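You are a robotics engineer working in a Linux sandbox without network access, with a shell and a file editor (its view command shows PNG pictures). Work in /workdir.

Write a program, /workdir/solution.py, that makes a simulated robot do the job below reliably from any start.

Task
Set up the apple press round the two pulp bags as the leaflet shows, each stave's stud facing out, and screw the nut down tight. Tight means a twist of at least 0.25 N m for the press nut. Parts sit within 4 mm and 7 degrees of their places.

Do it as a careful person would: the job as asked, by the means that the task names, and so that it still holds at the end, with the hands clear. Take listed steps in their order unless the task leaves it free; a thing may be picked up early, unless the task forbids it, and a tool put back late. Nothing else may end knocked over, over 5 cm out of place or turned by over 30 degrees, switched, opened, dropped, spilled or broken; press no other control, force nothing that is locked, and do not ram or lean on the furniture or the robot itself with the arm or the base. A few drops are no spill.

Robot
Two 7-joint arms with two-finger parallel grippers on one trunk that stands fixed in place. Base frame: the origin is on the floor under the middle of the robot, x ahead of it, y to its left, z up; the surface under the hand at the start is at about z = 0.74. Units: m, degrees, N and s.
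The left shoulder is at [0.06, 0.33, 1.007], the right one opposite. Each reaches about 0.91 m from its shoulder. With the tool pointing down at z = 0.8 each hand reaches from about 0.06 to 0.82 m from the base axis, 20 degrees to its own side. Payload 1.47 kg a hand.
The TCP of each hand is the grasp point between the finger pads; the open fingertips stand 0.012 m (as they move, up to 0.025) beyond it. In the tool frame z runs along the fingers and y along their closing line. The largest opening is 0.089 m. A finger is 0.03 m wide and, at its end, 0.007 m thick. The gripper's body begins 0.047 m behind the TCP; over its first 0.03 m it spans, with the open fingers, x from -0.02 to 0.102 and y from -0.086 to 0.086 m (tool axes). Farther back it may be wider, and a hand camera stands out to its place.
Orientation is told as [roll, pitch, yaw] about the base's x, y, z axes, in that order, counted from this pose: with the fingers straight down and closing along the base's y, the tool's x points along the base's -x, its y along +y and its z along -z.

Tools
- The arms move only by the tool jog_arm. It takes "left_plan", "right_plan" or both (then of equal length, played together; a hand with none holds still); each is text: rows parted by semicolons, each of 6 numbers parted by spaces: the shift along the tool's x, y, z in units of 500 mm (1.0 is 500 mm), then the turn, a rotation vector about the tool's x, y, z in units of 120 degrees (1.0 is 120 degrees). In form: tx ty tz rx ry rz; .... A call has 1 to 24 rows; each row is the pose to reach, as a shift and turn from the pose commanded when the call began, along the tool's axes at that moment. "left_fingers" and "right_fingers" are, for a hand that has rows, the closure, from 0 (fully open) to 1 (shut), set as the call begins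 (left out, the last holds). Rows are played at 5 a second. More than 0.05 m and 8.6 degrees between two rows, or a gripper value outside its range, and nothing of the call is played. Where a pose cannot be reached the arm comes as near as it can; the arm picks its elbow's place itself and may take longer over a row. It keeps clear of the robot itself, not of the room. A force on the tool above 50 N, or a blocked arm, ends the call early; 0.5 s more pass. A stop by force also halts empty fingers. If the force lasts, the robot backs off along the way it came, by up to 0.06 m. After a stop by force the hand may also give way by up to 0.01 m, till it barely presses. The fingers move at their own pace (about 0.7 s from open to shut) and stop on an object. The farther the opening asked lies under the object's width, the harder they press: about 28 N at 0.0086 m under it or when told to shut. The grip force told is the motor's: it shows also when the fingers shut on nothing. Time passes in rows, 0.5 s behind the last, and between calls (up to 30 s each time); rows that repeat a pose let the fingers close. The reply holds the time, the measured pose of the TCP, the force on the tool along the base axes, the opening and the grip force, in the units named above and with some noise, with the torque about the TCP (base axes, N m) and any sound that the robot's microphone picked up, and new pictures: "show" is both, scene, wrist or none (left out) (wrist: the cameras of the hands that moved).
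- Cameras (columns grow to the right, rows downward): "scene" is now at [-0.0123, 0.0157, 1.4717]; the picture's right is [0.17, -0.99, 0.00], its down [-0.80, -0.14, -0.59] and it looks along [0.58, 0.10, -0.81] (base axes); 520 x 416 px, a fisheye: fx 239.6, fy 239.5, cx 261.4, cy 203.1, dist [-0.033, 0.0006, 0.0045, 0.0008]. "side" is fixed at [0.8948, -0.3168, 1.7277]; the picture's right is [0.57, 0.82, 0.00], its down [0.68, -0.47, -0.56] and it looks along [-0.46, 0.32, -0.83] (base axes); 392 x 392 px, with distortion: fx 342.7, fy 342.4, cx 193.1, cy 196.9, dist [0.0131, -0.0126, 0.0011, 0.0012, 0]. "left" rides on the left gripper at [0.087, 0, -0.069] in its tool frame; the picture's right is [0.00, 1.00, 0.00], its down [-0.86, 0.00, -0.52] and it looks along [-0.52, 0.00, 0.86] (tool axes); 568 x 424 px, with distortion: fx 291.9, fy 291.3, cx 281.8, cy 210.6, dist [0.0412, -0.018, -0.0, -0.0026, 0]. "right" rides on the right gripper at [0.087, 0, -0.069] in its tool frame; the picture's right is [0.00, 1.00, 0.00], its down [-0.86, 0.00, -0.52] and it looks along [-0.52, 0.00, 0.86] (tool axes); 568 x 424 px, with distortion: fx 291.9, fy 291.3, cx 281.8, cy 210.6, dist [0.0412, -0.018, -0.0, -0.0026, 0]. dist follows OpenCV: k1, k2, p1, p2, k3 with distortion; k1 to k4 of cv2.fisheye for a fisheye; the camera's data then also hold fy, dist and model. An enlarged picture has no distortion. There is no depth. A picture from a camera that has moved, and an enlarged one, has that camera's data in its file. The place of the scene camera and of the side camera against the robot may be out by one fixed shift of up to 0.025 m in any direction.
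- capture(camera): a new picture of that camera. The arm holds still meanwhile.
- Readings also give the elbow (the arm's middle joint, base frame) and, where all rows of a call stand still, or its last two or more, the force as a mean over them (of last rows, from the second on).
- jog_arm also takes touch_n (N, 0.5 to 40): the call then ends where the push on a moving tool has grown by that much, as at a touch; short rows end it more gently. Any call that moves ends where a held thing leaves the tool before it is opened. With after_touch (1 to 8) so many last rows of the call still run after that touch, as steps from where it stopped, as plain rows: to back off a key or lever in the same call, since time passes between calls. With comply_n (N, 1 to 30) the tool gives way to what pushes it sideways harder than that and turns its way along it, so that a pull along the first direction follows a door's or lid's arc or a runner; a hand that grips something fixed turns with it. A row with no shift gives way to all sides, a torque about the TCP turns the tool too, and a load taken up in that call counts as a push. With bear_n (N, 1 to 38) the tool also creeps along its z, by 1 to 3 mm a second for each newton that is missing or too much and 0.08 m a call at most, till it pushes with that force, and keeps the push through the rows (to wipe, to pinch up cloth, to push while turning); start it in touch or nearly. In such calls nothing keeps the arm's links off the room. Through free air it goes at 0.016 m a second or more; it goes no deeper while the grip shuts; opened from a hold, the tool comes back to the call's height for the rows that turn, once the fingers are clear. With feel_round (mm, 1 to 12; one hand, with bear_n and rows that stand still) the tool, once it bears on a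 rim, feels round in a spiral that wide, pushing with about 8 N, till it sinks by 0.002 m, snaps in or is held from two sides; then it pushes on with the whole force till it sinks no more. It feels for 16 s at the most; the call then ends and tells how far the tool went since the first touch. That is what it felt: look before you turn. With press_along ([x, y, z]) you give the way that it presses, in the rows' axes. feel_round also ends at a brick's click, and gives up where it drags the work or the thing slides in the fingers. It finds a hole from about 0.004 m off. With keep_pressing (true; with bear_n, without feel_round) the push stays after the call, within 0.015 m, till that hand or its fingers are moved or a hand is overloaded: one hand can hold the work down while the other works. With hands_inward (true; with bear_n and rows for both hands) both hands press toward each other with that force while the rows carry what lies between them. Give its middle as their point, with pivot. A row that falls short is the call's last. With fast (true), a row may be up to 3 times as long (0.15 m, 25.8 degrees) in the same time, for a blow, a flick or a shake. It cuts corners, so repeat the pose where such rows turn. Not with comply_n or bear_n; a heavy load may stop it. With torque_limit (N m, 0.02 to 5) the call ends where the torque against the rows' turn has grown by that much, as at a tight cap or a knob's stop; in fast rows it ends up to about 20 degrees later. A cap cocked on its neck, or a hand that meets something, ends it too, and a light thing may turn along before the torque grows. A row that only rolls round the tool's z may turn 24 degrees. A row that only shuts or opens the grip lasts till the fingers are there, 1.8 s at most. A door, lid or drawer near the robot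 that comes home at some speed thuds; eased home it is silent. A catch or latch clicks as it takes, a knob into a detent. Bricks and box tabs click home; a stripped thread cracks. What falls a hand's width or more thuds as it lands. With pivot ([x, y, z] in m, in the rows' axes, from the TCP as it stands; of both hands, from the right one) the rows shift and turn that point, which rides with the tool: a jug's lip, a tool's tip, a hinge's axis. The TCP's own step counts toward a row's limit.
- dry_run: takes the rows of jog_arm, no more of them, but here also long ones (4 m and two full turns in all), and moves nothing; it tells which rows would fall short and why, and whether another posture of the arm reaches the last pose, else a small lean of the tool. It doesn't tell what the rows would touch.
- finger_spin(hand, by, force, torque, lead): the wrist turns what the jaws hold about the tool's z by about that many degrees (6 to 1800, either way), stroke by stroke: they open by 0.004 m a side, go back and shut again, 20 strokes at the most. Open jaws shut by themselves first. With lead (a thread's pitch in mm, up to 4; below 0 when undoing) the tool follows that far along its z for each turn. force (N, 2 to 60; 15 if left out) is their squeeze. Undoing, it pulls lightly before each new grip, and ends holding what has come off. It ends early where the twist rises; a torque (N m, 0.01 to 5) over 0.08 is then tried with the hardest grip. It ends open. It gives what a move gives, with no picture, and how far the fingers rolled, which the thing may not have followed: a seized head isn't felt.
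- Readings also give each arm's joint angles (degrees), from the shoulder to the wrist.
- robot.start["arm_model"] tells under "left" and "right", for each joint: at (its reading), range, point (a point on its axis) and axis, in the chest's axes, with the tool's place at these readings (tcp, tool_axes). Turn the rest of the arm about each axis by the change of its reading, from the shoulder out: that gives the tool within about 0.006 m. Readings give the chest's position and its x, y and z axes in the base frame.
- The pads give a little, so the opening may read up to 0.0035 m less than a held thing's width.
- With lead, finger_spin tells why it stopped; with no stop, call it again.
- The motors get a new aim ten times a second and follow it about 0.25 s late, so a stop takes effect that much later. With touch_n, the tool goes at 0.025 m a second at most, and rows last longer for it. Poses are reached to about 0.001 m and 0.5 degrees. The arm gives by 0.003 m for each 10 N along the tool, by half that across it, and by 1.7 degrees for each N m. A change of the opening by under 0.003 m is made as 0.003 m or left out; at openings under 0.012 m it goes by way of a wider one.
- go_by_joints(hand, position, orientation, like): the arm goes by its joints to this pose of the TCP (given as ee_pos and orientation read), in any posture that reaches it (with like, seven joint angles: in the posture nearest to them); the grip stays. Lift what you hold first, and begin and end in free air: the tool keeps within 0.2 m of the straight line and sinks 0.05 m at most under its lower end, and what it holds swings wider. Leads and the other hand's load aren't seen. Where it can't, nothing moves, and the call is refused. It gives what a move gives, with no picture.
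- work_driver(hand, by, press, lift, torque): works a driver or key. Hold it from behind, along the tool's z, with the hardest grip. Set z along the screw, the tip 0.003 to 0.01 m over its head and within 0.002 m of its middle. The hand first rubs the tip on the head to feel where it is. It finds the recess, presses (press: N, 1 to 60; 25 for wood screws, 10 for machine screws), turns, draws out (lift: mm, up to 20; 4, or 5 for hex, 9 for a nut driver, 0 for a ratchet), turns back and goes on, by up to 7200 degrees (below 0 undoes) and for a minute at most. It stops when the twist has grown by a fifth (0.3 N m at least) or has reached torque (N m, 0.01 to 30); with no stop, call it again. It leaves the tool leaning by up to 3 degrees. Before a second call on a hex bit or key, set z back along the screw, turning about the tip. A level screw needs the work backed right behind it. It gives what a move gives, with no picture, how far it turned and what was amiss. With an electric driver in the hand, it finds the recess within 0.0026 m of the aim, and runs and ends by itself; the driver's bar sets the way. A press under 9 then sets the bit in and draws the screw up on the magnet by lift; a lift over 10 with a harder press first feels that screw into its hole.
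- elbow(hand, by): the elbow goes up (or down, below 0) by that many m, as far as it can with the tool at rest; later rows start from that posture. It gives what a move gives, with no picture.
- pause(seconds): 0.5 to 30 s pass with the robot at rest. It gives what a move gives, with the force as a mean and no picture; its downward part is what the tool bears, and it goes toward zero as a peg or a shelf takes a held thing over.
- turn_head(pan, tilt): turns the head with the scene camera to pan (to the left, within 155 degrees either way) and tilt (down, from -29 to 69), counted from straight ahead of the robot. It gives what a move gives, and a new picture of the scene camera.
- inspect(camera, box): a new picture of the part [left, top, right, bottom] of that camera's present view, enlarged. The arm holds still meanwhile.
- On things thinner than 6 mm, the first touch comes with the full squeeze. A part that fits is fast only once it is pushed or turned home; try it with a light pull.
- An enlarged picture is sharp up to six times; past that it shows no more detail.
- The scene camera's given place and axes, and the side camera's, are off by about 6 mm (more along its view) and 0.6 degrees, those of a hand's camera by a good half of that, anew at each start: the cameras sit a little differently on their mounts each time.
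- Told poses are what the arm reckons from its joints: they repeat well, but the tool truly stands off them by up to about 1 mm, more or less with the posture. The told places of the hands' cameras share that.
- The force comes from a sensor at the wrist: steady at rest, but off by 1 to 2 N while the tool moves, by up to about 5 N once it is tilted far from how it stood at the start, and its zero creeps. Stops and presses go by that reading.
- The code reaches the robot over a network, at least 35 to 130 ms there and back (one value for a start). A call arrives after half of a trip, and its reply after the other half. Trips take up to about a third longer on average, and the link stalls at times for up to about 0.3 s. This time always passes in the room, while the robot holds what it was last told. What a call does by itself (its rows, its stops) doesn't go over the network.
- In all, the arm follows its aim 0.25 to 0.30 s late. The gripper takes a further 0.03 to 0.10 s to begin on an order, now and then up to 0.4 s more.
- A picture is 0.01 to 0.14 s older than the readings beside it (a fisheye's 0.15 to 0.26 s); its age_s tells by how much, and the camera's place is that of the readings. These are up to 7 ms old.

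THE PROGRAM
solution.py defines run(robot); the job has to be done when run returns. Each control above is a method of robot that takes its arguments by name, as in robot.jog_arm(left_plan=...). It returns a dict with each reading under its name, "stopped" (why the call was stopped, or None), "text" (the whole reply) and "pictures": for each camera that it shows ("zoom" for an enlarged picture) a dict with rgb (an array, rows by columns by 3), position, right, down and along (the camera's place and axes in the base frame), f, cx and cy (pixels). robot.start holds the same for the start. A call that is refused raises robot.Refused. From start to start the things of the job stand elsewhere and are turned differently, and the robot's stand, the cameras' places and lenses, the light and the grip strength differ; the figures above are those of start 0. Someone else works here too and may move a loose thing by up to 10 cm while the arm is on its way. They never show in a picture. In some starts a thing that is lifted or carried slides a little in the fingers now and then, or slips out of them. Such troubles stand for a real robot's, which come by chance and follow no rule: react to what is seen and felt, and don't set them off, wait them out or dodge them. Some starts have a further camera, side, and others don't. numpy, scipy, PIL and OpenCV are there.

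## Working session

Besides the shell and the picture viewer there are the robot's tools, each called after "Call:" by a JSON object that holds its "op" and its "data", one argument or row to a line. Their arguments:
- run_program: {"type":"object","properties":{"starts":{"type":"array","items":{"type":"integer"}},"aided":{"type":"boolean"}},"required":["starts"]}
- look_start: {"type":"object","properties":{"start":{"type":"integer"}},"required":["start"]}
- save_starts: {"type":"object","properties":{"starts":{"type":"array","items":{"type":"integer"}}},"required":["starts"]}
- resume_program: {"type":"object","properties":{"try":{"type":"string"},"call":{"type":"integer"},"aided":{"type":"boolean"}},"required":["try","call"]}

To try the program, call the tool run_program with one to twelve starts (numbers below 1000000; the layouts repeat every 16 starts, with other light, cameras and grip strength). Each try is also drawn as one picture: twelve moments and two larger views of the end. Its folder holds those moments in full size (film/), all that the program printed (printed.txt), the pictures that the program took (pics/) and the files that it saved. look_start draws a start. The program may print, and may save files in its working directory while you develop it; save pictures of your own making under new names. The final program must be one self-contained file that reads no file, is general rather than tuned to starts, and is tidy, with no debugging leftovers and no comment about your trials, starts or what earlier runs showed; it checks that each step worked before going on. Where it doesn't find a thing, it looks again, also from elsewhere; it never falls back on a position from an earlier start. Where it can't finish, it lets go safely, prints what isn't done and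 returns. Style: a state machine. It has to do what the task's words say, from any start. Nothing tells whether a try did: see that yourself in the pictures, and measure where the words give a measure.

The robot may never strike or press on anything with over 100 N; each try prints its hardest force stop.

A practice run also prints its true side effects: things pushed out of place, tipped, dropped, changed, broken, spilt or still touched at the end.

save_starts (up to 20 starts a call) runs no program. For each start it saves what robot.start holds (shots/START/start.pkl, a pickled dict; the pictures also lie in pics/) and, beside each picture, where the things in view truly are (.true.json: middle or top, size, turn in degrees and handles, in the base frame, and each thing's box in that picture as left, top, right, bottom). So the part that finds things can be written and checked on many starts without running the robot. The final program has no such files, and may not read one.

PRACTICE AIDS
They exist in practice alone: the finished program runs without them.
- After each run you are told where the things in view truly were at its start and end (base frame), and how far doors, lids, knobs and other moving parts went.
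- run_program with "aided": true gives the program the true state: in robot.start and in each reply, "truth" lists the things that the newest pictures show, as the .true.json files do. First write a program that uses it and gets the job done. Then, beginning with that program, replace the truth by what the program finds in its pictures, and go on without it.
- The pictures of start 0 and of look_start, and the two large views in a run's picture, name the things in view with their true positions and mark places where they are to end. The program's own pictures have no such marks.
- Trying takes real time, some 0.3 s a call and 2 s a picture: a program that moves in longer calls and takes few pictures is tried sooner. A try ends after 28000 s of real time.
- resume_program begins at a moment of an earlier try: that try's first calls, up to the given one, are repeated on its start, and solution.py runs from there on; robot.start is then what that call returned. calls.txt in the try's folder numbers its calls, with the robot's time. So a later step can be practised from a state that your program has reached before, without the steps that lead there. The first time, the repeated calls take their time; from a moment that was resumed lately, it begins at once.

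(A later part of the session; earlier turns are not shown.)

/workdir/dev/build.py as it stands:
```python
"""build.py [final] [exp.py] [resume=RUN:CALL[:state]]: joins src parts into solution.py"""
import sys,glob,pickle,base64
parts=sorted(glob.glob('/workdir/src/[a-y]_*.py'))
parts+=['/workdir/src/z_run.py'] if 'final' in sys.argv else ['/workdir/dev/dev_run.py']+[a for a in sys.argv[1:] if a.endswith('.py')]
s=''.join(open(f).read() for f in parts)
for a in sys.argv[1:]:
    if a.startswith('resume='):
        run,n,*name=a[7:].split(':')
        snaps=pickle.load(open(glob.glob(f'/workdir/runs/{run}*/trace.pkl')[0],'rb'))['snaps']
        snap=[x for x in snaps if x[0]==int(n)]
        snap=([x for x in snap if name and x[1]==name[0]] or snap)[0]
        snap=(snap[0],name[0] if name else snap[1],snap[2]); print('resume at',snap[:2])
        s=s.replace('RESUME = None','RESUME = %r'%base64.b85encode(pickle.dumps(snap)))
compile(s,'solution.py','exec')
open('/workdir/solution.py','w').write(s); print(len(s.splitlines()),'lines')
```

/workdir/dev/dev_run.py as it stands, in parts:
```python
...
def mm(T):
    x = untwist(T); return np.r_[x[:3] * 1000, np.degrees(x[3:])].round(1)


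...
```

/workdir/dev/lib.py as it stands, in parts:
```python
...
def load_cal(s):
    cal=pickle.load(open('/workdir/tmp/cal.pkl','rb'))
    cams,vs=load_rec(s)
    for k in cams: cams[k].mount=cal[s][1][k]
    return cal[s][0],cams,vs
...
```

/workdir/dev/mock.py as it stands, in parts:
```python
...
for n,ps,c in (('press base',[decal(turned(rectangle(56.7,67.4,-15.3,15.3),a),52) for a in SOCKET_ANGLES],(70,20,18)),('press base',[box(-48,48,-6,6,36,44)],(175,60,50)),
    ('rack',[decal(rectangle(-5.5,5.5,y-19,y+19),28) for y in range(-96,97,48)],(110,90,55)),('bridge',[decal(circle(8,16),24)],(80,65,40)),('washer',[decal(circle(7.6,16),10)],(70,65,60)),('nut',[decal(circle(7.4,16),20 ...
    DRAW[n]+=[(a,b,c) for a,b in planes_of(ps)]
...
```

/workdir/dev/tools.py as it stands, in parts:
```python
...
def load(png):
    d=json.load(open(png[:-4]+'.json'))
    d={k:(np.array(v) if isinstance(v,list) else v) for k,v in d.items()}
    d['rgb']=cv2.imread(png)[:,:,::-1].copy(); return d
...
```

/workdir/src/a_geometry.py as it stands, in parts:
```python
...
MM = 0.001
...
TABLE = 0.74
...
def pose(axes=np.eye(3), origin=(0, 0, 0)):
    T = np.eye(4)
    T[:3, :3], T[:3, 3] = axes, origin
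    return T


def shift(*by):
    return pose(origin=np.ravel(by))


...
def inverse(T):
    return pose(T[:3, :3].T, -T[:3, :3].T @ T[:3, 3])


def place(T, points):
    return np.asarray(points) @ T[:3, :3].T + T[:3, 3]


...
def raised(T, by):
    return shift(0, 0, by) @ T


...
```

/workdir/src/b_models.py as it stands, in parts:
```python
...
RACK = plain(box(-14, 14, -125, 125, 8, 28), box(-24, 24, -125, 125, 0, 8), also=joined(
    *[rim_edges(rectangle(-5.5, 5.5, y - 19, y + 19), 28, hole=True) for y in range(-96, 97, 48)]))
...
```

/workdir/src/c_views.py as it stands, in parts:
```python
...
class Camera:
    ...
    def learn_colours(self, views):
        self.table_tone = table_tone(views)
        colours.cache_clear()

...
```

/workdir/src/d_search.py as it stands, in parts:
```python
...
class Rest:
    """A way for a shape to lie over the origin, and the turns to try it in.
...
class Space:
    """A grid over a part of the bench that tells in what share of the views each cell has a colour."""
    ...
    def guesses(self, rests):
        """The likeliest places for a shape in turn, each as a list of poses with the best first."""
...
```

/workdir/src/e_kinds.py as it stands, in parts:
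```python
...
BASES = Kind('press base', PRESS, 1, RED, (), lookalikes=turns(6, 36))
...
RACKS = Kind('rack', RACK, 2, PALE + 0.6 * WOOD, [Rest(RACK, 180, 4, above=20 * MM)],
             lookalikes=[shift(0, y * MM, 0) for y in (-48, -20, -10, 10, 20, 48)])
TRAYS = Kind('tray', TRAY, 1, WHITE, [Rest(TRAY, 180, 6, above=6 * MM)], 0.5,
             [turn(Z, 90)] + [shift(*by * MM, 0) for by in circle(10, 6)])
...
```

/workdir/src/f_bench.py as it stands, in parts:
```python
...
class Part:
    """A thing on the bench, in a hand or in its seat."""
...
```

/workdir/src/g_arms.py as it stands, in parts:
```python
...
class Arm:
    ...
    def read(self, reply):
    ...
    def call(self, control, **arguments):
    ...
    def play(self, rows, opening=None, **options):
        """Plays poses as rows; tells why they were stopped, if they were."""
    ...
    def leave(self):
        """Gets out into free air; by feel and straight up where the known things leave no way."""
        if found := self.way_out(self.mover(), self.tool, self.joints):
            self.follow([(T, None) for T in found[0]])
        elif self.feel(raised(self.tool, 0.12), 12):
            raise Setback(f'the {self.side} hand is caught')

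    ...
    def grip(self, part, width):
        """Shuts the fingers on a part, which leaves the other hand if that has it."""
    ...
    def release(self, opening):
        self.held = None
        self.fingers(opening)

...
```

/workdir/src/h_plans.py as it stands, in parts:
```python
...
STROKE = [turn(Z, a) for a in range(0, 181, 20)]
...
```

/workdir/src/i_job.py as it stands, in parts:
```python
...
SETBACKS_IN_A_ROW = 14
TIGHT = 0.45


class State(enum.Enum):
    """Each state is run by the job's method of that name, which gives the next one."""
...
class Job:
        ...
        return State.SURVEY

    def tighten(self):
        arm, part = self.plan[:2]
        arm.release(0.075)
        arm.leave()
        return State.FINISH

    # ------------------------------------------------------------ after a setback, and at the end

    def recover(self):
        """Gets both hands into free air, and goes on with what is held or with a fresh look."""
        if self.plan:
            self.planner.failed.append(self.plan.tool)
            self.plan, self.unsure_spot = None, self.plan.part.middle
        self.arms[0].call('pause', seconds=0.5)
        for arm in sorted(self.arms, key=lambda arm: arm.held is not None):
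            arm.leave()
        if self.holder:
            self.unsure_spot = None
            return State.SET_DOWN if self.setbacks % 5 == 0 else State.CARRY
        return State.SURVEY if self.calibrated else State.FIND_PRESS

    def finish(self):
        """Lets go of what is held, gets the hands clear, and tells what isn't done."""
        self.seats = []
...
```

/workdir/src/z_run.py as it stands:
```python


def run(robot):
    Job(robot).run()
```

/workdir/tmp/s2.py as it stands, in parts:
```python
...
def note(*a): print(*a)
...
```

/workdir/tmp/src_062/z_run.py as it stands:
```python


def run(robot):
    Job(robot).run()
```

View /workdir/tmp/a.png

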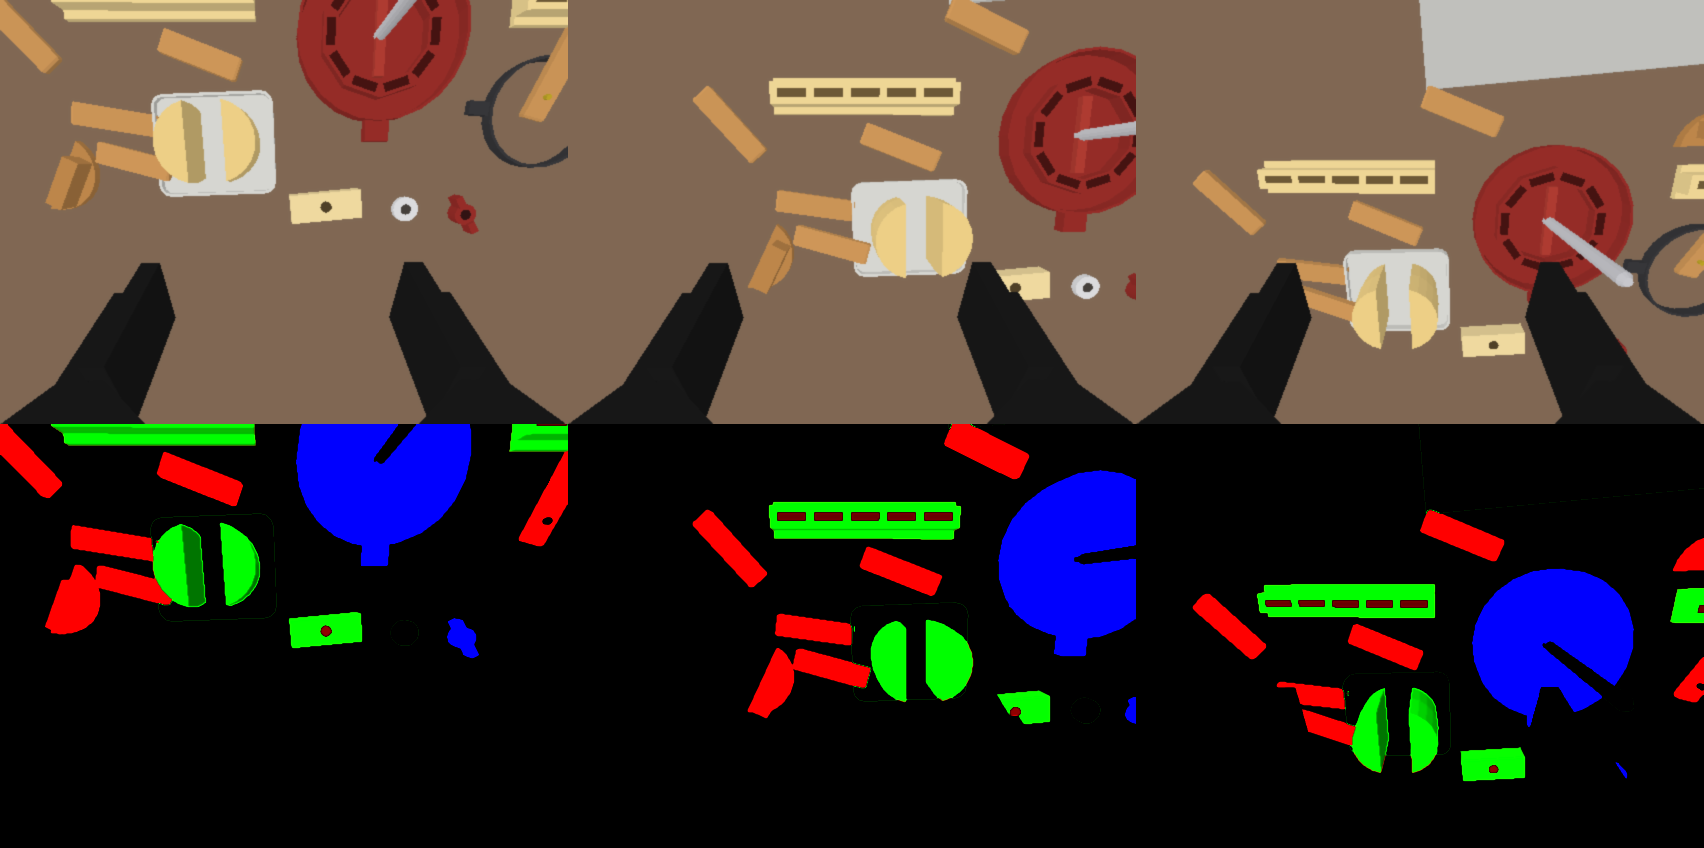

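```bash
cd /workdir && cat tmp/d3.py; cat > tmp/r3.py <<'EOF'
import sys; sys.path.insert(0,'/workdir/dev')
from lib import *
for above in (20,0):
  rest=Rest(RACK,180,4,above=above*MM); out=[]
  for s in range(16,32):
    P,cams,vs=load_cal(s); vs=[v for v in vs if v.tag=='survey']
    for c in cams.values(): c.learn_colours([v for v in vs if v.camera is c])
    det=[T for n,T in pickle.load(open(f'tmp/det{s}.pkl','rb')) if n=='rack']
    sp=Space(vs,P[:2,3]-[.35,.7],P[:2,3]+[.4,.7],RACKS.colour,[Part(BASES,P)])
    gs=list(itertools.islice(sp.guesses([rest]),5))
    for T in det:
        e=[abs(place(inverse(T),g[0][:3,3])[:2])*1000 for g in gs]; k=np.argmin([x[0]+x[1]/3 for x in e]); out.append((int(k),*e[k].round().astype(int).tolist()))
  print(above,out)
EOF
OMP_NUM_THREADS=1 python3 tmp/r3.py
```

```text
import sys; sys.path.insert(0,'/workdir/dev')
from lib import *
lab=pickle.load(open('tmp/lab.pkl','rb'))
NM={'bag':'pulp bag','hoop':'press hoop','bridge':'bridge block','press base':'press'}
for s in map(int,sys.argv[1:]):
    P,cams,vs=load_cal(s); sv=[v for v in vs if v.tag=='survey']
    for c in cams.values(): c.table_tone=table_tone([v for v in sv if v.camera is c])
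    b=Bench(); t=time.time()
    T=b.find_press(sv); b.parts.append(Part(BASES,T)); b.survey(sv)
    print('==',s,'%.0fs'%(time.time()-t),end=' ')
    print(np.round(apart(T,P),3),end=' ')
    for k in KINDS[1:]:
        out=[]
        for p in b.of(k):
            m=k.shape.middle*(k is not STAVES); tr=[T for nm,T in lab[s] if nm==NM.get(k.name,k.name)]
            e=min([np.linalg.norm(place(T,m)-place(p.pose,m)) for T in tr] or [0])
            out.append('%.0f/%.0f%s%s'%(100*p.fit.quality,100*(p.fit.merit-p.fit.quality),'s'*p.stud_seen,'E%.0f'%(e*1000) if e>.0025 else ''))
        print(k.name[:5],*out,'MISSING'*b.missing(k),end='| ')
    print()
    pickle.dump([(p.kind.name,p.pose) for p in b.parts],open(f'tmp/det{s}.pkl','wb'))
20 [(0, 1, 1), (1, 3, 6), (1, 1, 4), (0, 2, 8), (1, 1, 0), (0, 1, 4), (1, 2, 4), (0, 1, 2), (1, 1, 4), (0, 1, 1), (0, 2, 4), (1, 1, 5), (0, 1, 4), (1, 2, 4), (0, 2, 8), (2, 1, 12), (4, 1, 20), (0, 1, 6), (0, 1, 16), (1, 3, 4), (0, 1, 6), (2, 1, 4), (0, 2, 8), (1, 2, 8), (0, 1, 2), (3, 3, 19), (0, 0, 3), (1, 3, 1), (0, 3, 2), (4, 6, 0), (0, 1, 5), (1, 2, 1)]
0 [(1, 1, 5), (2, 1, 6), (0, 3, 8), (1, 2, 4), (1, 1, 4), (0, 1, 8), (0, 1, 8), (3, 3, 2), (1, 1, 8), (0, 1, 1), (0, 2, 4), (1, 3, 5), (0, 1, 4), (1, 2, 0), (0, 2, 8), (2, 2, 4), (3, 3, 16), (0, 3, 2), (0, 3, 8), (1, 3, 4), (0, 1, 2), (2, 1, 4), (0, 2, 4), (1, 2, 8), (1, 3, 6), (4, 37, 526), (0, 0, 3), (1, 3, 5), (0, 3, 2), (2, 2, 4), (2, 1, 5), (3, 2, 5)]
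```

```bash
cd /workdir && python3 - <<'EOF'
p='src/e_kinds.py'; s=open(p).read()
s=s.replace("lookalikes=[shift(0, y * MM, 0) for y in (-48, -20, -10, 10, 20, 48)])","lookalikes=[shift(0, y * MM, 0) for y in (-48, -20, -10, 10, 20, 48)]\n             + [shift(x * MM, 0, 0) for x in (-16, -8, 8, 16)])")
open(p,'w').write(s)
EOF
sed -i 's/(110,90,55))/(170,125,70))/' dev/mock.py
(for s in 16 17; do OMP_NUM_THREADS=1 timeout 560 python3 dev/mock.py $s > tmp/m$s.out 2>&1 & done; wait); tail -n 25 tmp/m16.out tmp/m17.out | cut -c1-400
```

```text
==> tmp/m16.out <==
SEAT: the stave has slid too far in the fingers
FIND_STUD: the right arm has no clear way
SEAT: the right hand is caught
Not done: nut not tight.
MOCK 16 t 743 cpu 198 hits 0 bad [] states {'survey': 2, 'drag': 0, 'set_down': 1, 'hand_over': 10, 'recover': 3}

==> tmp/m17.out <==
PICK: the fingers met something on their way to the stave
PICK: the fingers met something on their way to the stave
FIND_STUD: the stud was not on the side that was looked at
SEAT: the stave stopped 26 mm over its seat
SEAT: the stave stopped 16 mm over its seat
SEAT: the stave has slid too far in the fingers
SEAT: the stave stopped 26 mm over its seat
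PICK: the fingers met something on their way to the stave
SEAT: the stave has slid too far in the fingers
SEAT: the stave stopped 26 mm over its seat
SEAT: the stave has slid too far in the fingers
SEAT: the stave has slid too far in the fingers
SEAT: the stave stopped 26 mm over its seat
SEAT: the stave stopped 26 mm over its seat
SEAT: the stave has slid too far in the fingers
SEAT: the stave stopped 26 mm over its seat
Not done: 1 x stave not set, 5 x stave not set, 1 x hoop not set, 2 x half plate not set, 1 x bridge not set, 1 x washer not set, 1 x nut not set, nut not tight.
MOCK 17 t 851 cpu 282 hits 0 bad [('half plate', array([ 0.42, 37.03])), ('half plate', array([ 0.46, 22.84])), ('stave', array([ 0.15, 42.11])), ('stave', array([  0.17, 118.72])), ('stave', array([  0.37, 128.39])), ('stave', array([0.03, 0.12])), ('stave', array([0.27, 7.03])), ('stave', array([0.01, 7.19])), ('stave', array([  0.38, 101.79])), ('hoop', array([ 0.28, 89.99])), ('bridge', array(
```

```bash
cd /workdir && grep -v "stop [0-9]* touch\|CARRY\|CHOOSE\|   ease \[ *-*0. *-*0. *-*0. " tmp/mock/16/log.txt | cut -c1-150 | sed -n '18,140p'
```

```text
   grip 35.5 [0. 0. 0.] [0. 0. 0.]
[66 t=90 cpu=36] SEAT Placing l bag at [357 219 905] tip [518  20 855] z [-0.37  0.   -0.93] opening 0.048 seat 1
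   load bag  q 0.87 c 0.0 n 64 [ 0.6  0.4  0.2  0.   0.1 -0.2]
   press press base  q 0.713 c 0.0 n 390 [ 0.2  0.1  0.1  0.  -0.  -0. ]
   feel True [-2.3  0.  -5.6  0.   0.   0. ] [0. 0. 0.] [0. 0. 0.]
[75 t=105 cpu=37] VERIFY 
   seated bag True q 0.873 c 0.0 n 72 [ 0.3 -0.4 -0.1  0.  -0.   0.2]
[76 t=105 cpu=39] LOOK Pick l stave at [500 516 749] tip [-18   0  -4] z [ 0.05  0.07 -1.  ] opening 0.039 way 2
   stud False flip 0 [None, None, np.float64(0.0), np.float64(0.0)]
   refit stave True q 0.875 c 0.996 n 101 [ 0.6 -0.5  0.2  0.  -0.  -0.7]
[80 t=110 cpu=39] PICK 
   grip 30.0 [0. 0. 0.] [0. 0. 0.]
[84 t=118 cpu=46] FIND_STUD HandOver l stave at [500 516 868] tip [ 376 -124  955] z [ 0.45 -0.78 -0.42]
   load stave  q 0.893 c 0.0 n 128 [ 2.   0.4  0.   0.1 -0.4  0.3]
   stud True flip 0 [1.62, np.float64(0.0), None, None]
[88 t=124 cpu=53] HAND_OVER HandOver l stave at [ 388 -143  949] tip [ 376 -124  955] z [ 0.45 -0.78 -0.42]
   load stave  q 0.621 c 0.0 n 49 [-0.3 -0.   0.7  0.1 -0.1  0.1]
   grip 10.0 [0. 0. 0.] [0. 0. 0.]
[95 t=134 cpu=53] SEAT Placing r stave at [ 388 -143  950] tip [546  65 894] z [-0.11  0.34 -0.93] opening 0.02 seat 0
   load stave  q 0.668 c 0.0 n 72 [ 0.   5.2 -0.2  7.3  0.1 -0.1]
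   press press base  q 0.642 c 0.0 n 404 [-1.1 -0.1  0.1  0.  -0.   0. ]
   SETBACK the stave has slid too far in the fingers
[101 t=143 cpu=53] RECOVER 
[103 t=146 cpu=54] SET_DOWN 
   feel True [ 11.4   0.1 -46.7  -0.    0.   -0. ] [0. 0. 0.] [0. 0. 0.]
[109 t=155 cpu=82] SURVEY 
   found press:1 leafl:1 rack:1 bag:2 tray:1 bridg:1 hoop:1 washe:1 nut:1 half :2 stave:10 MISSING rack
[116 t=163 cpu=88] LOOK Pick r stave at [ 521 -135  824] tip [ 0  7 64] z [-0.21 -0.34 -0.92] opening 0.019 way 2
   stud True flip 0 [None, None, None, None]
   refit stave True q 0.728 c 0.996 n 117 [-0.   1.4  0.4  0.1 -0.   0.4]
[119 t=166 cpu=88] PICK 
   grip 10.0 [0. 0. 0.] [0. 0. 0.]
[123 t=173 cpu=89] SEAT Placing r stave at [ 522 -133  915] tip [541  76 897] z [ 0.08 -0.26 -0.96] opening 0.02 seat 0
   load stave  q 0.817 c 0.0 n 114 [ 0.1 -0.3 -0.3  1.4 -0.1 -0.1]
   press press base  q 0.701 c 0.0 n 325 [-0.4  0.8  0.  -0.  -0.   0. ]
   feel True [-1.7 -0.  -5.4 -0.  -0.   0. ] [0. 0. 0.] [0. 0. 0.]
[131 t=186 cpu=89] VERIFY 
   seated stave True q 0.811 c 0.0 n 108 [ 0.1  0.5 -0.3 -0.6  0.1  0.1]
[132 t=186 cpu=92] LOOK Pick r stave at [ 597 -287  746] tip [-20   0  -4] z [ 0.03  0.08 -1.  ] opening 0.039 way 2
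   stud False flip 0 [None, None, np.float64(0.0), np.float64(0.0)]
   refit stave True q 0.862 c 0.996 n 101 [-1.2  0.3  1.6 -0.  -0.2  1.1]
[134 t=188 cpu=92] PICK 
   grip 30.5 [0. 0. 0.] [0. 0. 0.]
[138 t=196 cpu=96] FIND_STUD HandOver r stave at [ 597 -286  867] tip [375 225 955] z [ 0.45  0.78 -0.42]
   load stave  q 0.698 c 0.0 n 128 [ 2.7 -0.5  0.2  0.  -0.  -0.7]
   stud True flip 0 [1.65, np.float64(0.0), None, None]
[142 t=202 cpu=99] HAND_OVER HandOver r stave at [387 245 949] tip [375 225 955] z [ 0.45  0.78 -0.42]
   load stave  q 0.804 c 0.0 n 89 [-1.3 -0.  -0.   0.2 -0.  -0.1]
   grip 10.0 [0. 0. 0.] [0. 0. 0.]
[149 t=212 cpu=99] SEAT Placing l stave at [386 244 950] tip [524  98 894] z [-0.29  0.21 -0.93] opening 0.02 seat 1
   load stave  q 0.867 c 0.0 n 86 [ 0.1 -0.2  0.3 -0.1 -0.   0.1]
   press press base  q 0.664 c 0.0 n 249 [ 1.  -1.3 -0.   0.   0.  -0.1]
   feel True [-2.   0.  -5.3 -0.   0.  -0. ] [0. 0. 0.] [0. 0. 0.]
[158 t=227 cpu=100] VERIFY 
   seated stave True q 0.763 c 0.0 n 80 [ 0.1 -0.2 -0.3  0.1 -0.  -0.1]
[159 t=227 cpu=102] LOOK Pick l stave at [470 280 748] tip [-18   0  -4] z [ 0.   -0.08 -1.  ] opening 0.039 way 2
   stud False flip 0 [None, None, np.float64(0.0), np.float64(0.0)]
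   refit stave True q 0.9 c 0.996 n 92 [-0.1  0.3 -1.   0.  -1.1 -1.8]
[162 t=231 cpu=103] PICK 
   grip 30.0 [0. 0. 0.] [0. 0. 0.]
[166 t=238 cpu=110] FIND_STUD HandOver l stave at [471 281 868] tip [403 240 956] z [-0.91  0.15 -0.38]
   SETBACK the right arm has no clear way
[168 t=242 cpu=110] RECOVER 
[169 t=242 cpu=118] FIND_STUD HandOver l stave at [382 240 950] tip [400 249 956] z [-0.87 -0.32 -0.38]
   load stave  q 0.915 c 0.0 n 127 [ 2.2 -0.4  1.7 -0.3  0.6 -0.3]
   stud True flip 0 [1.6, np.float64(0.0), None, None]
[173 t=247 cpu=124] HAND_OVER HandOver l stave at [380 237 951] tip [400 249 956] z [-0.87 -0.32 -0.38]
   load stave  q 0.838 c 0.0 n 100 [-0.6 -0.1  0.2  0.2  0.3  0.1]
   grip 10.5 [0. 0. 0.] [0. 0. 0.]
[180 t=258 cpu=125] SEAT Placing r stave at [380 237 951] tip [452 103 894] z [-0.29 -0.21 -0.93] opening 0.02 seat 3
   load stave  q 0.859 c 0.0 n 80 [ 0.  -0.7  0.4 -0.5  0.1  0. ]
   press press base  q 0.679 c 0.0 n 216 [ 0.2  0.9 -0.  -0.   0.   0.1]
   feel True [-2.1 -0.  -5.3 -0.  -0.  -0. ] [0. 0. 0.] [0. 0. 0.]
   MOCK fell short
   stop 190 fell short
   feel True [24.7  0.1 62.5  0.   0.   0. ] [0. 0. 0.] [0. 0. 0.]
   SETBACK the right hand is caught
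[190 t=275 cpu=127] RECOVER 
[191 t=276 cpu=127] SURVEY 
   found press:1 leafl:1 rack:2 bag:2 tray:1 bridg:1 hoop:1 washe:1 nut:1 half :2 stave:10 
[200 t=287 cpu=132] LOOK Pick l stave at [629 170 746] tip [-20   0  -4] z [ 0.07  0.06 -1.  ] opening 0.039 way 2
   stud False flip 0 [None, None, np.float64(0.0), np.float64(0.0)]
   refit stave True q 0.842 c 0.996 n 101 [-1.4 -0.1  0.   0.   0.3  1.9]
[203 t=290 cpu=132] PICK 
   grip 30.0 [0. 0. 0.] [0. 0. 0.]
[207 t=298 cpu=139] FIND_STUD HandOver l stave at [629 169 868] tip [ 376 -124  955] z [ 0.45 -0.78 -0.42]
   load stave  q 0.908 c 0.0 n 124 [ 2.1  0.2 -0.1  0.1 -0.5  0. ]
   stud True flip 0 [1.63, 0.0, None, None]
[211 t=304 cpu=147] HAND_OVER HandOver l stave at [ 387 -143  949] tip [ 376 -124  955] z [ 0.45 -0.78 -0.42]
   load stave  q 0.798 c 0.0 n 103 [-0.5  0.1 -0.1 -0.1  0.3 -0.3]
   grip 10.0 [0. 0. 0.] [0. 0. 0.]
[218 t=315 cpu=147] SEAT Placing r stave at [ 387 -143  949] tip [480 113 894] z [ 0.36  0.   -0.93] opening 0.02 seat 2
   load stave  q 0.872 c 0.0 n 90 [ 0.1  0.3  0.6 -0.6  0.  -0.1]
   press press base  q 0.658 c 0.0 n 200 [-1.8 -0.4 -0.1  0.  -0.   0. ]
   feel True [-2.   0.  -5.3  0.  -0.   0. ] [0. 0. 0.] [0. 0. 0.]
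[229 t=333 cpu=148] VERIFY 
   seated stave True q 0.657 c 0.0 n 80 [ 0.1  0.2 -0.3 -0.  -0.   0.1]
[230 t=333 cpu=149] LOOK Pick r stave at [ 426 -374  748] tip [ 24   0 -11] z [-0.25  0.03 -0.97] opening 0.039 way 2
   stud True flip 0 [1.64, np.float64(0.0), None, None]
   refit stave True q 0.904 c 0.996 n 101 [ 0.8  1.5 -1.1  0.2 -0.4 -0.5]
[233 t=337 cpu=150] PICK 
   grip 30.0 [0. 0. 0.] [0. 0. 0.]
[237 t=344 cpu=152] HAND_OVER HandOver r stave at [ 427 -373  869] tip [ 395 -161  951] z [-0.49  0.85 -0.19]
   load stave  q 0.812 c 0.0 n 103 [-1.7  0.   1.6  0.   0.3  0.3]
   grip 10.5 [0. 0. 0.] [0. 0. 0.]
[246 t=358 cpu=152] SEAT Placing l stave at [ 383 -140  953] tip [423  65 894] z [ 0.11  0.34 -0.93] opening 0.02 seat 4
   load stave  q 0.864 c 0.0 n 90 [ 0.   0.7  0.7 -0.3 -0.   0. ]
   press press base  q 0.736 c 0.0 n 234 [ 0.5 -1.2  0.   0.   0.  -0.1]
   feel True [-2.  -0.  -5.3 -0.  -0.  -0. ] [0. 0. 0.] [0. 0. 0.]
[255 t=373 cpu=152] VERIFY 
   seated stave True q 0.761 c 0.0 n 108 [ 0.   0.4 -0.  -0.1 -0.   0.3]
[256 t=374 cpu=154] LOOK Pick l stave at [331 378 751] tip [-22   0 -10] z [-0.08 -0.36 -0.93] opening 0.039 way 2
   stud False flip 0 [None, None, np.float64(0.0), np.float64(0.0)]
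   refit stave True q 0.896 c 0.996 n 101 [-0.7  0.7 -0.2 -0.  -0.2 -2. ]
[259 t=377 cpu=154] PICK 
   grip 30.0 [0. 0. 0.] [0. 0. 0.]
[263 t=385 cpu=157] FIND_STUD HandOver l stave at [331 379 872] tip [395 254 967] z [-0.49 -0.45 -0.75]
   load stave  q 0.913 c 0.0 n 129 [ 1.7 -0.1  1.5 -0.4 -0.5  1.4]
   stud True flip 0 [1.61, np.float64(0.0), None, None]
[267 t=391 cpu=160] HAND_OVER HandOver l stave at [381 237 948] tip [395 254 967] z [-0.49 -0.45 -0.75]
   load stave  q 0.894 c 0.0 n 103 [-0.3 -0.1  0.2  0.3  0.6  0.8]
   grip 10.5 [0. 0. 0.] [0. 0. 0.]
[275 t=403 cpu=161] SEAT Placing r stave at [381 237 948] tip [423  35 894] z [ 0.11 -0.34 -0.93] opening 0.02 seat 5
```

```bash
cd /workdir && python3 - <<'EOF'
p='src/i_job.py'; s=open(p).read()
a=s.index("    def tighten(self):"); b=s.index("    # ------------------------------------------------------------ after a setback")
s=s[:a]+'''    def tighten(self):
        """Screws the nut down by half turns, and takes it anew after each."""
        arm, nut = self.plan[:2]
        first = arm.tool
        for stroke in range(MOST_STROKES):
            before = arm.tool
            stopped = arm.play([before @ T for T in STROKE] + [before @ STROKE[-1]], bear_n=4, torque_limit=TIGHT)
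            note('   stroke', stroke, mm(inverse(before) @ arm.tool), (nut.pose[2, 3] - TABLE) / MM, arm.force, arm.moment, arm.opening)
            if stopped or arm.moment[2] > TIGHT:
                break
            arm.release(NUT_CLEARANCE)
            back = raised(first, arm.tool[2, 3] - first[2, 3])
            arm.play([back @ T for T in STROKE[::-1]])
            arm.grip(nut, arm.width)
            note('   regrip', arm.force, arm.moment)
        arm.call('pause', seconds=0.5)
        note('   held', arm.force, arm.moment)
        self.tight = True
        arm.release(NUT_CLEARANCE)
        arm.leave()
        return State.FINISH

'''+s[b:]
s=s.replace("TIGHT = 0.45\n","TIGHT, MOST_STROKES, NUT_CLEARANCE = 0.45, 24, 72 * MM\n")
open(p,'w').write(s)
EOF
python3 dev/build.py
```

```text
2220 lines
```

Call:
{"op": "run_program", "data": {
  "starts": [0,3]
}}

```text
start 0: the program ran to its end; ended at 618 s after 290 calls; force stops 0; side effects: none; picture: runs/012_start0/film.png
truly, at the start (base frame, m): pulp bag middle [0.353, 0.3, 0.784], turned 92.0 degrees; half plate middle [0.303, 0.46, 0.761], turned -116.0 degrees; pulp bag middle [0.356, 0.218, 0.784], turned -88.0 degrees; half plate middle [0.607, -0.177, 0.761], turned 3.0 degrees; stave middle [0.501, 0.514, 0.746], turned 130.0 degrees; stave middle [0.471, 0.278, 0.746], turned -21.0 degrees; stave middle [0.389, 0.399, 0.746], turned 171.0 degrees; stave middle [0.332, 0.376, 0.75], turned -13.0 degrees; stave middle [0.629, 0.168, 0.746], turned 159.0 degrees; stave middle [0.597, -0.288, 0.746], turned 174.0 degrees; stave middle [0.437, -0.445, 0.746], turned 49.0 degrees; stave middle [0.382, -0.443, 0.746], turned 45.0 degrees; stave middle [0.442, -0.191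, 0.759], turned 76.0 degrees; stave middle [0.426, -0.374, 0.748], turned 80.0 degrees; press hoop middle [0.397, -0.186, 0.748], turned 85.0 degrees; bridge block middle [0.269, 0.107, 0.752], turned -85.0 degrees
truly, at the end (base frame, m): pulp bag middle [0.485, 0.081, 0.816], turned 91.0 degrees; half plate middle [0.303, 0.46, 0.761], turned -116.0 degrees; pulp bag middle [0.486, 0.019, 0.816], turned -91.0 degrees; half plate middle [0.607, -0.177, 0.761], turned 3.0 degrees; stave middle [0.52, 0.098, 0.832], turned -36.0 degrees; stave middle [0.446, 0.103, 0.832], turned -144.0 degrees; stave middle [0.389, 0.399, 0.746], turned 171.0 degrees; stave middle [0.332, 0.376, 0.75], turned -13.0 degrees; stave middle [0.629, 0.168, 0.746], turned 159.0 degrees; stave middle [0.546, 0.07, 0.832], turned 108.0 degrees; stave middle [0.437, -0.445, 0.746], turned 49.0 degrees; stave middle [0.382, -0.443, 0.746], turned 45.0 degrees; stave middle [0.442, -0.191, 0.759], turned 76.0 degrees; stave middle [0.426, -0.374, 0.748], turned 80.0 degrees; press hoop middle [0.397, -0.186, 0.748], turned 85.0 degrees; bridge block middle [0.269, 0.107, 0.752], turned -85.0 degrees
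SEAT: the stave stopped 8 mm over its seat
SEAT: the stave stopped 6 mm over its seat
SEAT: the stave stopped 7 mm over its seat
SEAT: the stave stopped 7 mm over its seat
SEAT: the stave stopped 6 mm over its seat
FIND_STUD: the right arm has no clear way
LOOK: the right arm has no clear way
LOOK: the right arm has no clear way
LOOK: the right arm has no clear way
LOOK: the right arm has no clear way
SURVEY: the right arm has no clear way
SURVEY: the right arm has no clear way
SURVEY: the right arm has no clear way
SURVEY: the right arm has no clear way
SURVEY: the right arm has no clear way
SURVEY: the right arm has no clear way
SURVEY: the right arm has no clear way
SURVEY: the right arm has no clear way
SURVEY: the right arm has no clear way
SURVEY: the right arm has no clear way
SURVEY: the right arm has no clear way
Not done: 2 x stave not set, 5 x stave not set, 1 x hoop not set, 2 x half plate not set, 1 x bridge not set, 1 x washer not set, 1 x nut not set, nut not tight.

start 3: the program ran to its end; ended at 1268 s after 679 calls; force stops 0; side effects: none; picture: runs/012_start3/film.png
truly, at the start (base frame, m): pulp bag middle [0.35, 0.174, 0.784], turned 77.0 degrees; half plate middle [0.558, 0.367, 0.761], turned 157.0 degrees; pulp bag middle [0.332, 0.094, 0.784], turned -103.0 degrees; half plate middle [0.445, -0.603, 0.761], turned -49.0 degrees; stave middle [0.496, 0.115, 0.748], turned 144.0 degrees; stave middle [0.597, 0.097, 0.748], turned 160.0 degrees; stave middle [0.465, 0.393, 0.746], turned 156.0 degrees; stave middle [0.643, 0.106, 0.747], turned -29.0 degrees; stave middle [0.458, 0.208, 0.748], turned 78.0 degrees; stave middle [0.568, -0.501, 0.746], turned -63.0 degrees; stave middle [0.23, -0.284, 0.742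], turned -70.0 degrees; stave middle [0.448, -0.442, 0.746], turned 176.0 degrees; stave middle [0.346, -0.566, 0.746], turned -4.0 degrees; stave middle [0.599, -0.39, 0.746], turned 176.0 degrees; press hoop middle [0.361, -0.334, 0.748], turned 8.0 degrees; bridge block middle [0.261, -0.025, 0.752], turned -90.0 degrees
truly, at the end (base frame, m): pulp bag middle [0.485, -0.13, 0.816], turned -90.0 degrees; half plate middle [0.558, 0.367, 0.761], turned 157.0 degrees; pulp bag middle [0.485, -0.07, 0.816], turned 89.0 degrees; half plate middle [0.445, -0.603, 0.761], turned -49.0 degrees; stave middle [0.447, -0.153, 0.832], turned -36.0 degrees; stave middle [0.542, -0.119, 0.832], turned 72.0 degrees; stave middle [0.543, -0.082, 0.832], turned 108.0 degrees; stave middle [0.52, -0.15, 0.832], turned 36.0 degrees; stave middle [0.485, -0.035, 0.832], turned 180.0 degrees; stave middle [0.427, -0.081, 0.832], turned -108.0 degrees; stave middle [0.485, -0.161, 0.832], turned 0.0 degrees; stave middle [0.45, -0.051, 0.832], turned -144.0 degrees; stave middle [0.423, -0.121, 0.832], turned -72.0 degrees; stave middle [0.524, -0.048, 0.832], turned 144.0 degrees; press hoop middle [0.484, -0.1, 0.801], turned 91.0 degrees; bridge block middle [0.261, -0.025, 0.752], turned -90.0 degrees
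LOOK: the left arm has no clear way
SEAT: the stave stopped 5 mm over its seat
PICK: the stave left the right hand
FIND_STUD: the left arm has no clear way
FIND_STUD: the right arm has no clear way
FIND_STUD: the right arm has no clear way
PICK: the stave left the right hand
VERIFY: the hoop does not sit right
LOOK: the hoop is not where it was
LOOK: the hoop is not where it was
LOOK: the hoop is not where it was
LOOK: the hoop is not where it was
LOOK: the hoop is not where it was
LOOK: the hoop is not where it was
LOOK: the hoop is not where it was
LOOK: the hoop is not where it was
LOOK: the hoop is not where it was
LOOK: the hoop is not where it was
LOOK: the hoop is not where it was
LOOK: the hoop is not where it was
LOOK: the hoop is not where it was
LOOK: the hoop is not where it was
Not done: 1 x hoop not set, 2 x half plate not set, 1 x bridge not set, 1 x washer not set, 1 x nut not set, nut not tight.
```

```bash
cd /workdir; cat > dev/lg.sh <<'EOF'
#!/bin/bash
# lg.sh RUN [from to]: compact log
d=$(ls -d /workdir/runs/$1* 2>/dev/null | head -1); [ -d "$1" ] && d=$1
awk -v a=${2:-0} -v b=${3:-99999} '/^\[[0-9]+ /{n=substr($1,2)+0} n>=a&&n<=b' $d/log.txt | grep -v "stop [0-9]* touch\|\] CARRY\|\] CHOOSE\|\] PICK\|\] VERIFY\|\] RECOVER" | sed 's/np.float64//g; s/  */ /g; s/\[ /[/g; s/ c 0.0 n/ n/; s/ cpu=/,/; s/ opening / o/' | cut -c1-${W:-170}
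EOF
chmod +x dev/lg.sh; dev/lg.sh 012_start0 0 200
```

```text
[0 t=0,1] FIND_PRESS 
[7 t=11,1] CALIBRATE 
 calibrate 0.929 [484.71 50.31 738.91] 0.029 [-1. 1.2 -2.9 -0.3 0.2 -0.3] [-0.5 -4.5 6.3 -0.2 0.2 0. ]
 found press:1 leafl:1 rack:2 bag:2 tray:1 bridg:1 hoop:1 washe:1 nut:1 half :2 stave:10 
[45 t=68,17] LOOK Pick l bag at [353 302 783] tip [30 -33 78] z [-0.37 -0.01 -0.93] o0.05 way 2
 refit bag True q 0.65 c 0.765 n 81 [-0.8 -1.1 -0. 0.1 0.1 -0.3]
 ease [0. -0.3 -0. -0.1 -0. 0.2] [0.1 0.4 0.3]
 grip 36.7 [-0.1 0.2 0.5] [0. -0.1 0. ]
[52 t=96,18] SEAT Placing l bag at [353 301 902] tip [518 80 853] z [-0.38 0. -0.93] o0.048 seat 0
 load bag q 0.662 n 73 [0.4 1.1 1.1 -0.1 0.7 0.6]
 press press base q 0.941 n 516 [0.1 0.1 0.2 0. -0. -0.1]
 stop 57 stopped in row 9 (left hand): the force on the tool changed by as much as was asked; the commanded pose now lies on the row's line, as far along as th
 feel True [-3.8 -0.5 -6.3 0.2 -0.3 -0.2] [-0.2 0.2 -1.7] [-0.02 -0.14 0.01]
 seated bag True q 0.644 n 73 [-0.4 -0.3 0.2 0.1 1.4 0.5]
[60 t=110,19] LOOK Pick l bag at [356 218 783] tip [30 33 78] z [-0.37 -0.01 -0.93] o0.05 way 2
 refit bag True q 0.633 c 0.786 n 77 [0.1 -0.3 0. -0. 0.1 0.3]
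 ease [0. 0.1 0.1 -0.1 0. 0.1] [-0.1 -0.2 0.2]
 grip 37.1 [-0.2 0. 0. ] [-0.2 0.1 -0.1]
[67 t=122,20] SEAT Placing l bag at [356 218 903] tip [518 20 854] z [-0.38 -0. -0.93] o0.048 seat 1
 load bag q 0.695 n 62 [0.2 0.2 1.3 0. 0.5 -0.1]
 press press base q 0.937 n 396 [-0.1 0.3 0.2 0. -0. 0. ]
 stop 74 stopped in row 9 (left hand): the force on the tool changed by as much as was asked; the commanded pose now lies on the row's line, as far along as th
 feel True [-2.3 0.4 -6.3 -0.3 -0.2 0.3] [-0.1 0.2 -1.9] [-0.02 -0.11 0.01]
 seated bag True q 0.661 n 63 [-0.1 0.5 -1. 0.1 1.2 -0.4]
[77 t=140,23] LOOK Pick l stave at [500 516 747] tip [-18 0 -4] z [0.04 0.07 -1. ] o0.039 way 2
 stud False flip 0 [None, None, 0.03, 0.04]
 refit stave True q 0.917 c 0.996 n 101 [-0.6 -0.7 -0.1 0.1 -0.6 -1.4]
 ease [-0. 0.8 0.4 -0.1 -0.1 0.2] [0.2 -0.2 0.5]
 grip 30.0 [0.3 -0.2 0.7] [-0.2 -0.2 -0.1]
[85 t=157,30] FIND_STUD HandOver l stave at [501 515 868] tip [375 -124 953] z [0.45 -0.79 -0.42]
 load stave q 0.871 n 128 [2. -0.3 0.7 0. 1. -0.5]
 stud True flip 0 [1.21, 0.07, None, None]
[89 t=172,37] HAND_OVER HandOver l stave at [387 -144 947] tip [375 -124 953] z [0.45 -0.78 -0.42]
 load stave q 0.68 n 49 [-0.4 -0.2 0.7 0.7 -0.7 -0.1]
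 ease [-0.2 0.1 0.1 0.2 0.1 0.1] [-0.2 0. 0.1]
 grip 10.1 [-0.5 0. 0. ] [0.8 1.5 -1.5]
[96 t=190,37] SEAT Placing r stave at [387 -144 948] tip [546 65 892] z [-0.12 0.34 -0.93] o0.02 seat 0
 load stave q 0.736 n 46 [0.1 -11.6 -7.9 -8.5 0.2 -0.1]
 press press base q 0.908 n 400 [0.2 -1. 0.1 -0. -0. -0. ]
 stop 104 stopped in row 8 (right hand): the force on the tool changed by as much as was asked; the commanded pose now lies on the row's line, as far along as t
 feel True [6.7 0.4 -12.3 0.1 -0.4 0. ] [-0.2 -0.2 0.4] [0.02 -0.07 -0.05]
 SETBACK the stave stopped 8 mm over its seat
[107 t=212,38] SEAT Placing r stave at [547 68 949] tip [428 72 901] z [-0.16 -0.47 -0.87] o0.02 seat 4
 load stave q 0.741 n 46 [0. 0.4 -1.2 1.2 0.1 0. ]
 press press base q 0.892 n 386 [0.1 0.7 0.1 0. -0. -0. ]
 stop 113 stopped in row 8 (right hand): the force on the tool changed by as much as was asked; the commanded pose now lies on the row's line, as far along as t
 feel True [5.9 -0.3 -10.9 0.2 -0.1 0.1] [-0.4 -0.5 0.5] [-0.01 -0.13 0.03]
 SETBACK the stave stopped 6 mm over its seat
[117 t=233,39] SEAT Placing r stave at [415 63 948] tip [524 98 902] z [-0.39 0.28 -0.88] o0.02 seat 1
 load stave q 0.726 n 46 [-0. -0. -0.2 0.3 0. 0. ]
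 press press base q 0.899 n 364 [0.2 -0.8 0.1 -0. -0. 0. ]
 stop 124 stopped in row 8 (right hand): the force on the tool changed by as much as was asked; the commanded pose now lies on the row's line, as far along as t
 feel True [5.6 0.3 -11.3 0.2 -0.4 -0.1] [0.2 0. 0.5] [-0.02 -0.03 -0.03]
 SETBACK the stave stopped 7 mm over its seat
[128 t=258,40] SEAT Placing r stave at [517 108 948] tip [545 66 902] z [-0.15 0.45 -0.88] o0.02 seat 0
 load stave q 0.749 n 46 [-0. -0.1 -0.3 0. -0. 0.1]
 press press base q 0.914 n 368 [-0.1 -0.2 -0. -0. -0. 0. ]
 stop 133 stopped in row 8 (right hand): the force on the tool changed by as much as was asked; the commanded pose now lies on the row's line, as far along as t
 feel True [5.9 -0.1 -11.1 0.1 -0.3 -0. ] [-0.3 -0.2 0.4] [-0.01 -0.07 -0.04]
 SETBACK the stave stopped 7 mm over its seat
[136 t=272,41] SEAT Placing r stave at [547 69 949] tip [428 71 903] z [-0.15 -0.45 -0.88] o0.02 seat 4
 load stave q 0.74 n 46 [-0. -0.2 -0.4 0.2 -0.1 0. ]
 press press base q 0.888 n 393 [0.2 0.7 0.1 0. -0. -0. ]
 stop 142 stopped in row 8 (right hand): the force on the tool changed by as much as was asked; the commanded pose now lies on the row's line, as far along as t
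 feel True [5.4 0.2 -10.3 -0.3 -0. 0.2] [-0.3 -0.3 0.6] [0. -0.1 0.01]
 SETBACK the stave stopped 6 mm over its seat
[146 t=293,42] SET_DOWN 
 stop 150 stopped in row 10 (right hand): the force on the tool changed by as much as was asked; the commanded pose now lies on the row's line, as far along as 
 feel True [4.8 -0.1 -10. 0.2 0.1 0.1] [0.2 -0.1 0.8] [0.03 0.01 0.03]
[152 t=336,71] SURVEY 
 refit stave False q 0.326 c 0.533 n 253 [0.6 -2.6 8.3 2.8 -0.3 3. ]
 found press:1 leafl:1 rack:2 bag:2 tray:1 bridg:1 hoop:1 washe:1 nut:1 half :2 stave:10 
[159 t=345,77] LOOK Pick r stave at [638 -62 797] tip [0 -7 64] z [0.25 0.14 -0.96] o0.019 way 2
 stud False flip 180 [None, None, None, None]
 refit stave True q 0.711 c 0.98 n 49 [0.8 0.1 2. -0.7 -0.4 0.2]
[162 t=353,80] LOOK Pick r stave at [635 -58 799] tip [0 5 61] z [0.31 0.17 -0.94] o0.019 way 2
 stud False flip 0 [None, None, None, None]
 refit stave True q 0.7 c 0.977 n 49 [-0.4 0.7 -2.7 -0.4 0.6 0. ]
 ease [0. -0.1 0.3 0.2 0.1 0. ] [-0.1 0.2 0.3]
 grip 10.1 [0.1 0.2 0.1] [0.8 -0.2 -0.1]
[167 t=367,81] FIND_STUD HandOver r stave at [635 -59 916] tip [390 -199 936] z [-0.31 0.95 0.06]
 load stave q 0.928 n 124 [0.1 -1.1 0. -0.1 -0.2 -0. ]
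 stud True flip 0 [0.36, 0.12, None, None]
[172 t=377,83] SEAT Placing r stave at [386 -139 947] tip [518 104 892] z [0.29 -0.21 -0.94] o0.02 seat 1
 load stave q 0.699 n 49 [0.1 1. -1.7 -0.3 0.2 0.1]
 press press base q 0.889 n 437 [-0.4 -0.3 0.1 -0. -0. 0. ]
 stop 180 stopped in row 9 (right hand): the force on the tool changed by as much as was asked; the commanded pose now lies on the row's line, as far along as t
 feel True [1.5 -0.3 -4. 0.1 -0.1 0.1] [-0.1 -0.1 0.7] [0.04 -0.04 0.04]
 seated stave True q 0.654 n 46 [-0. 0.5 0.5 -0.5 0.1 0. ]
[184 t=401,86] LOOK Pick r stave at [597 -287 748] tip [-18 0 -4] z [-0.01 0.08 -1. ] o0.039 way 2
 stud False flip 0 [None, None, 0.05, 0.04]
 refit stave True q 0.9 c 0.965 n 92 [-0.8 0.1 -1. 0.1 1.1 -0.5]
 ease [-0.6 0.1 0.5 0. 0. -0. ] [0.3 0.1 0.2]
 grip 30.0 [-0.2 0.1 0.4] [0.8 0.3 -0.2]
[191 t=414,90] FIND_STUD HandOver r stave at [597 -288 868] tip [392 227 961] z [-0.32 0.56 -0.77]
 load stave q 0.904 n 128 [2.4 0.2 0.3 0.1 -0.7 0.2]
 stud True flip 0 [1.08, 0.07, None, None]
[195 t=425,94] HAND_OVER HandOver r stave at [384 243 947] tip [394 227 961] z [-0.32 0.56 -0.77]
 load stave q 0.879 n 103 [0.2 -0.1 -0. -0.1 -0.2 -0.1]
 ease [0.1 -0.1 0.2 -0.3 0. 0.3] [-0.1 0.8 -0.3]
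 grip 10.1 [0.1 0.6 -0.3] [0.1 0.1 0.6]
```

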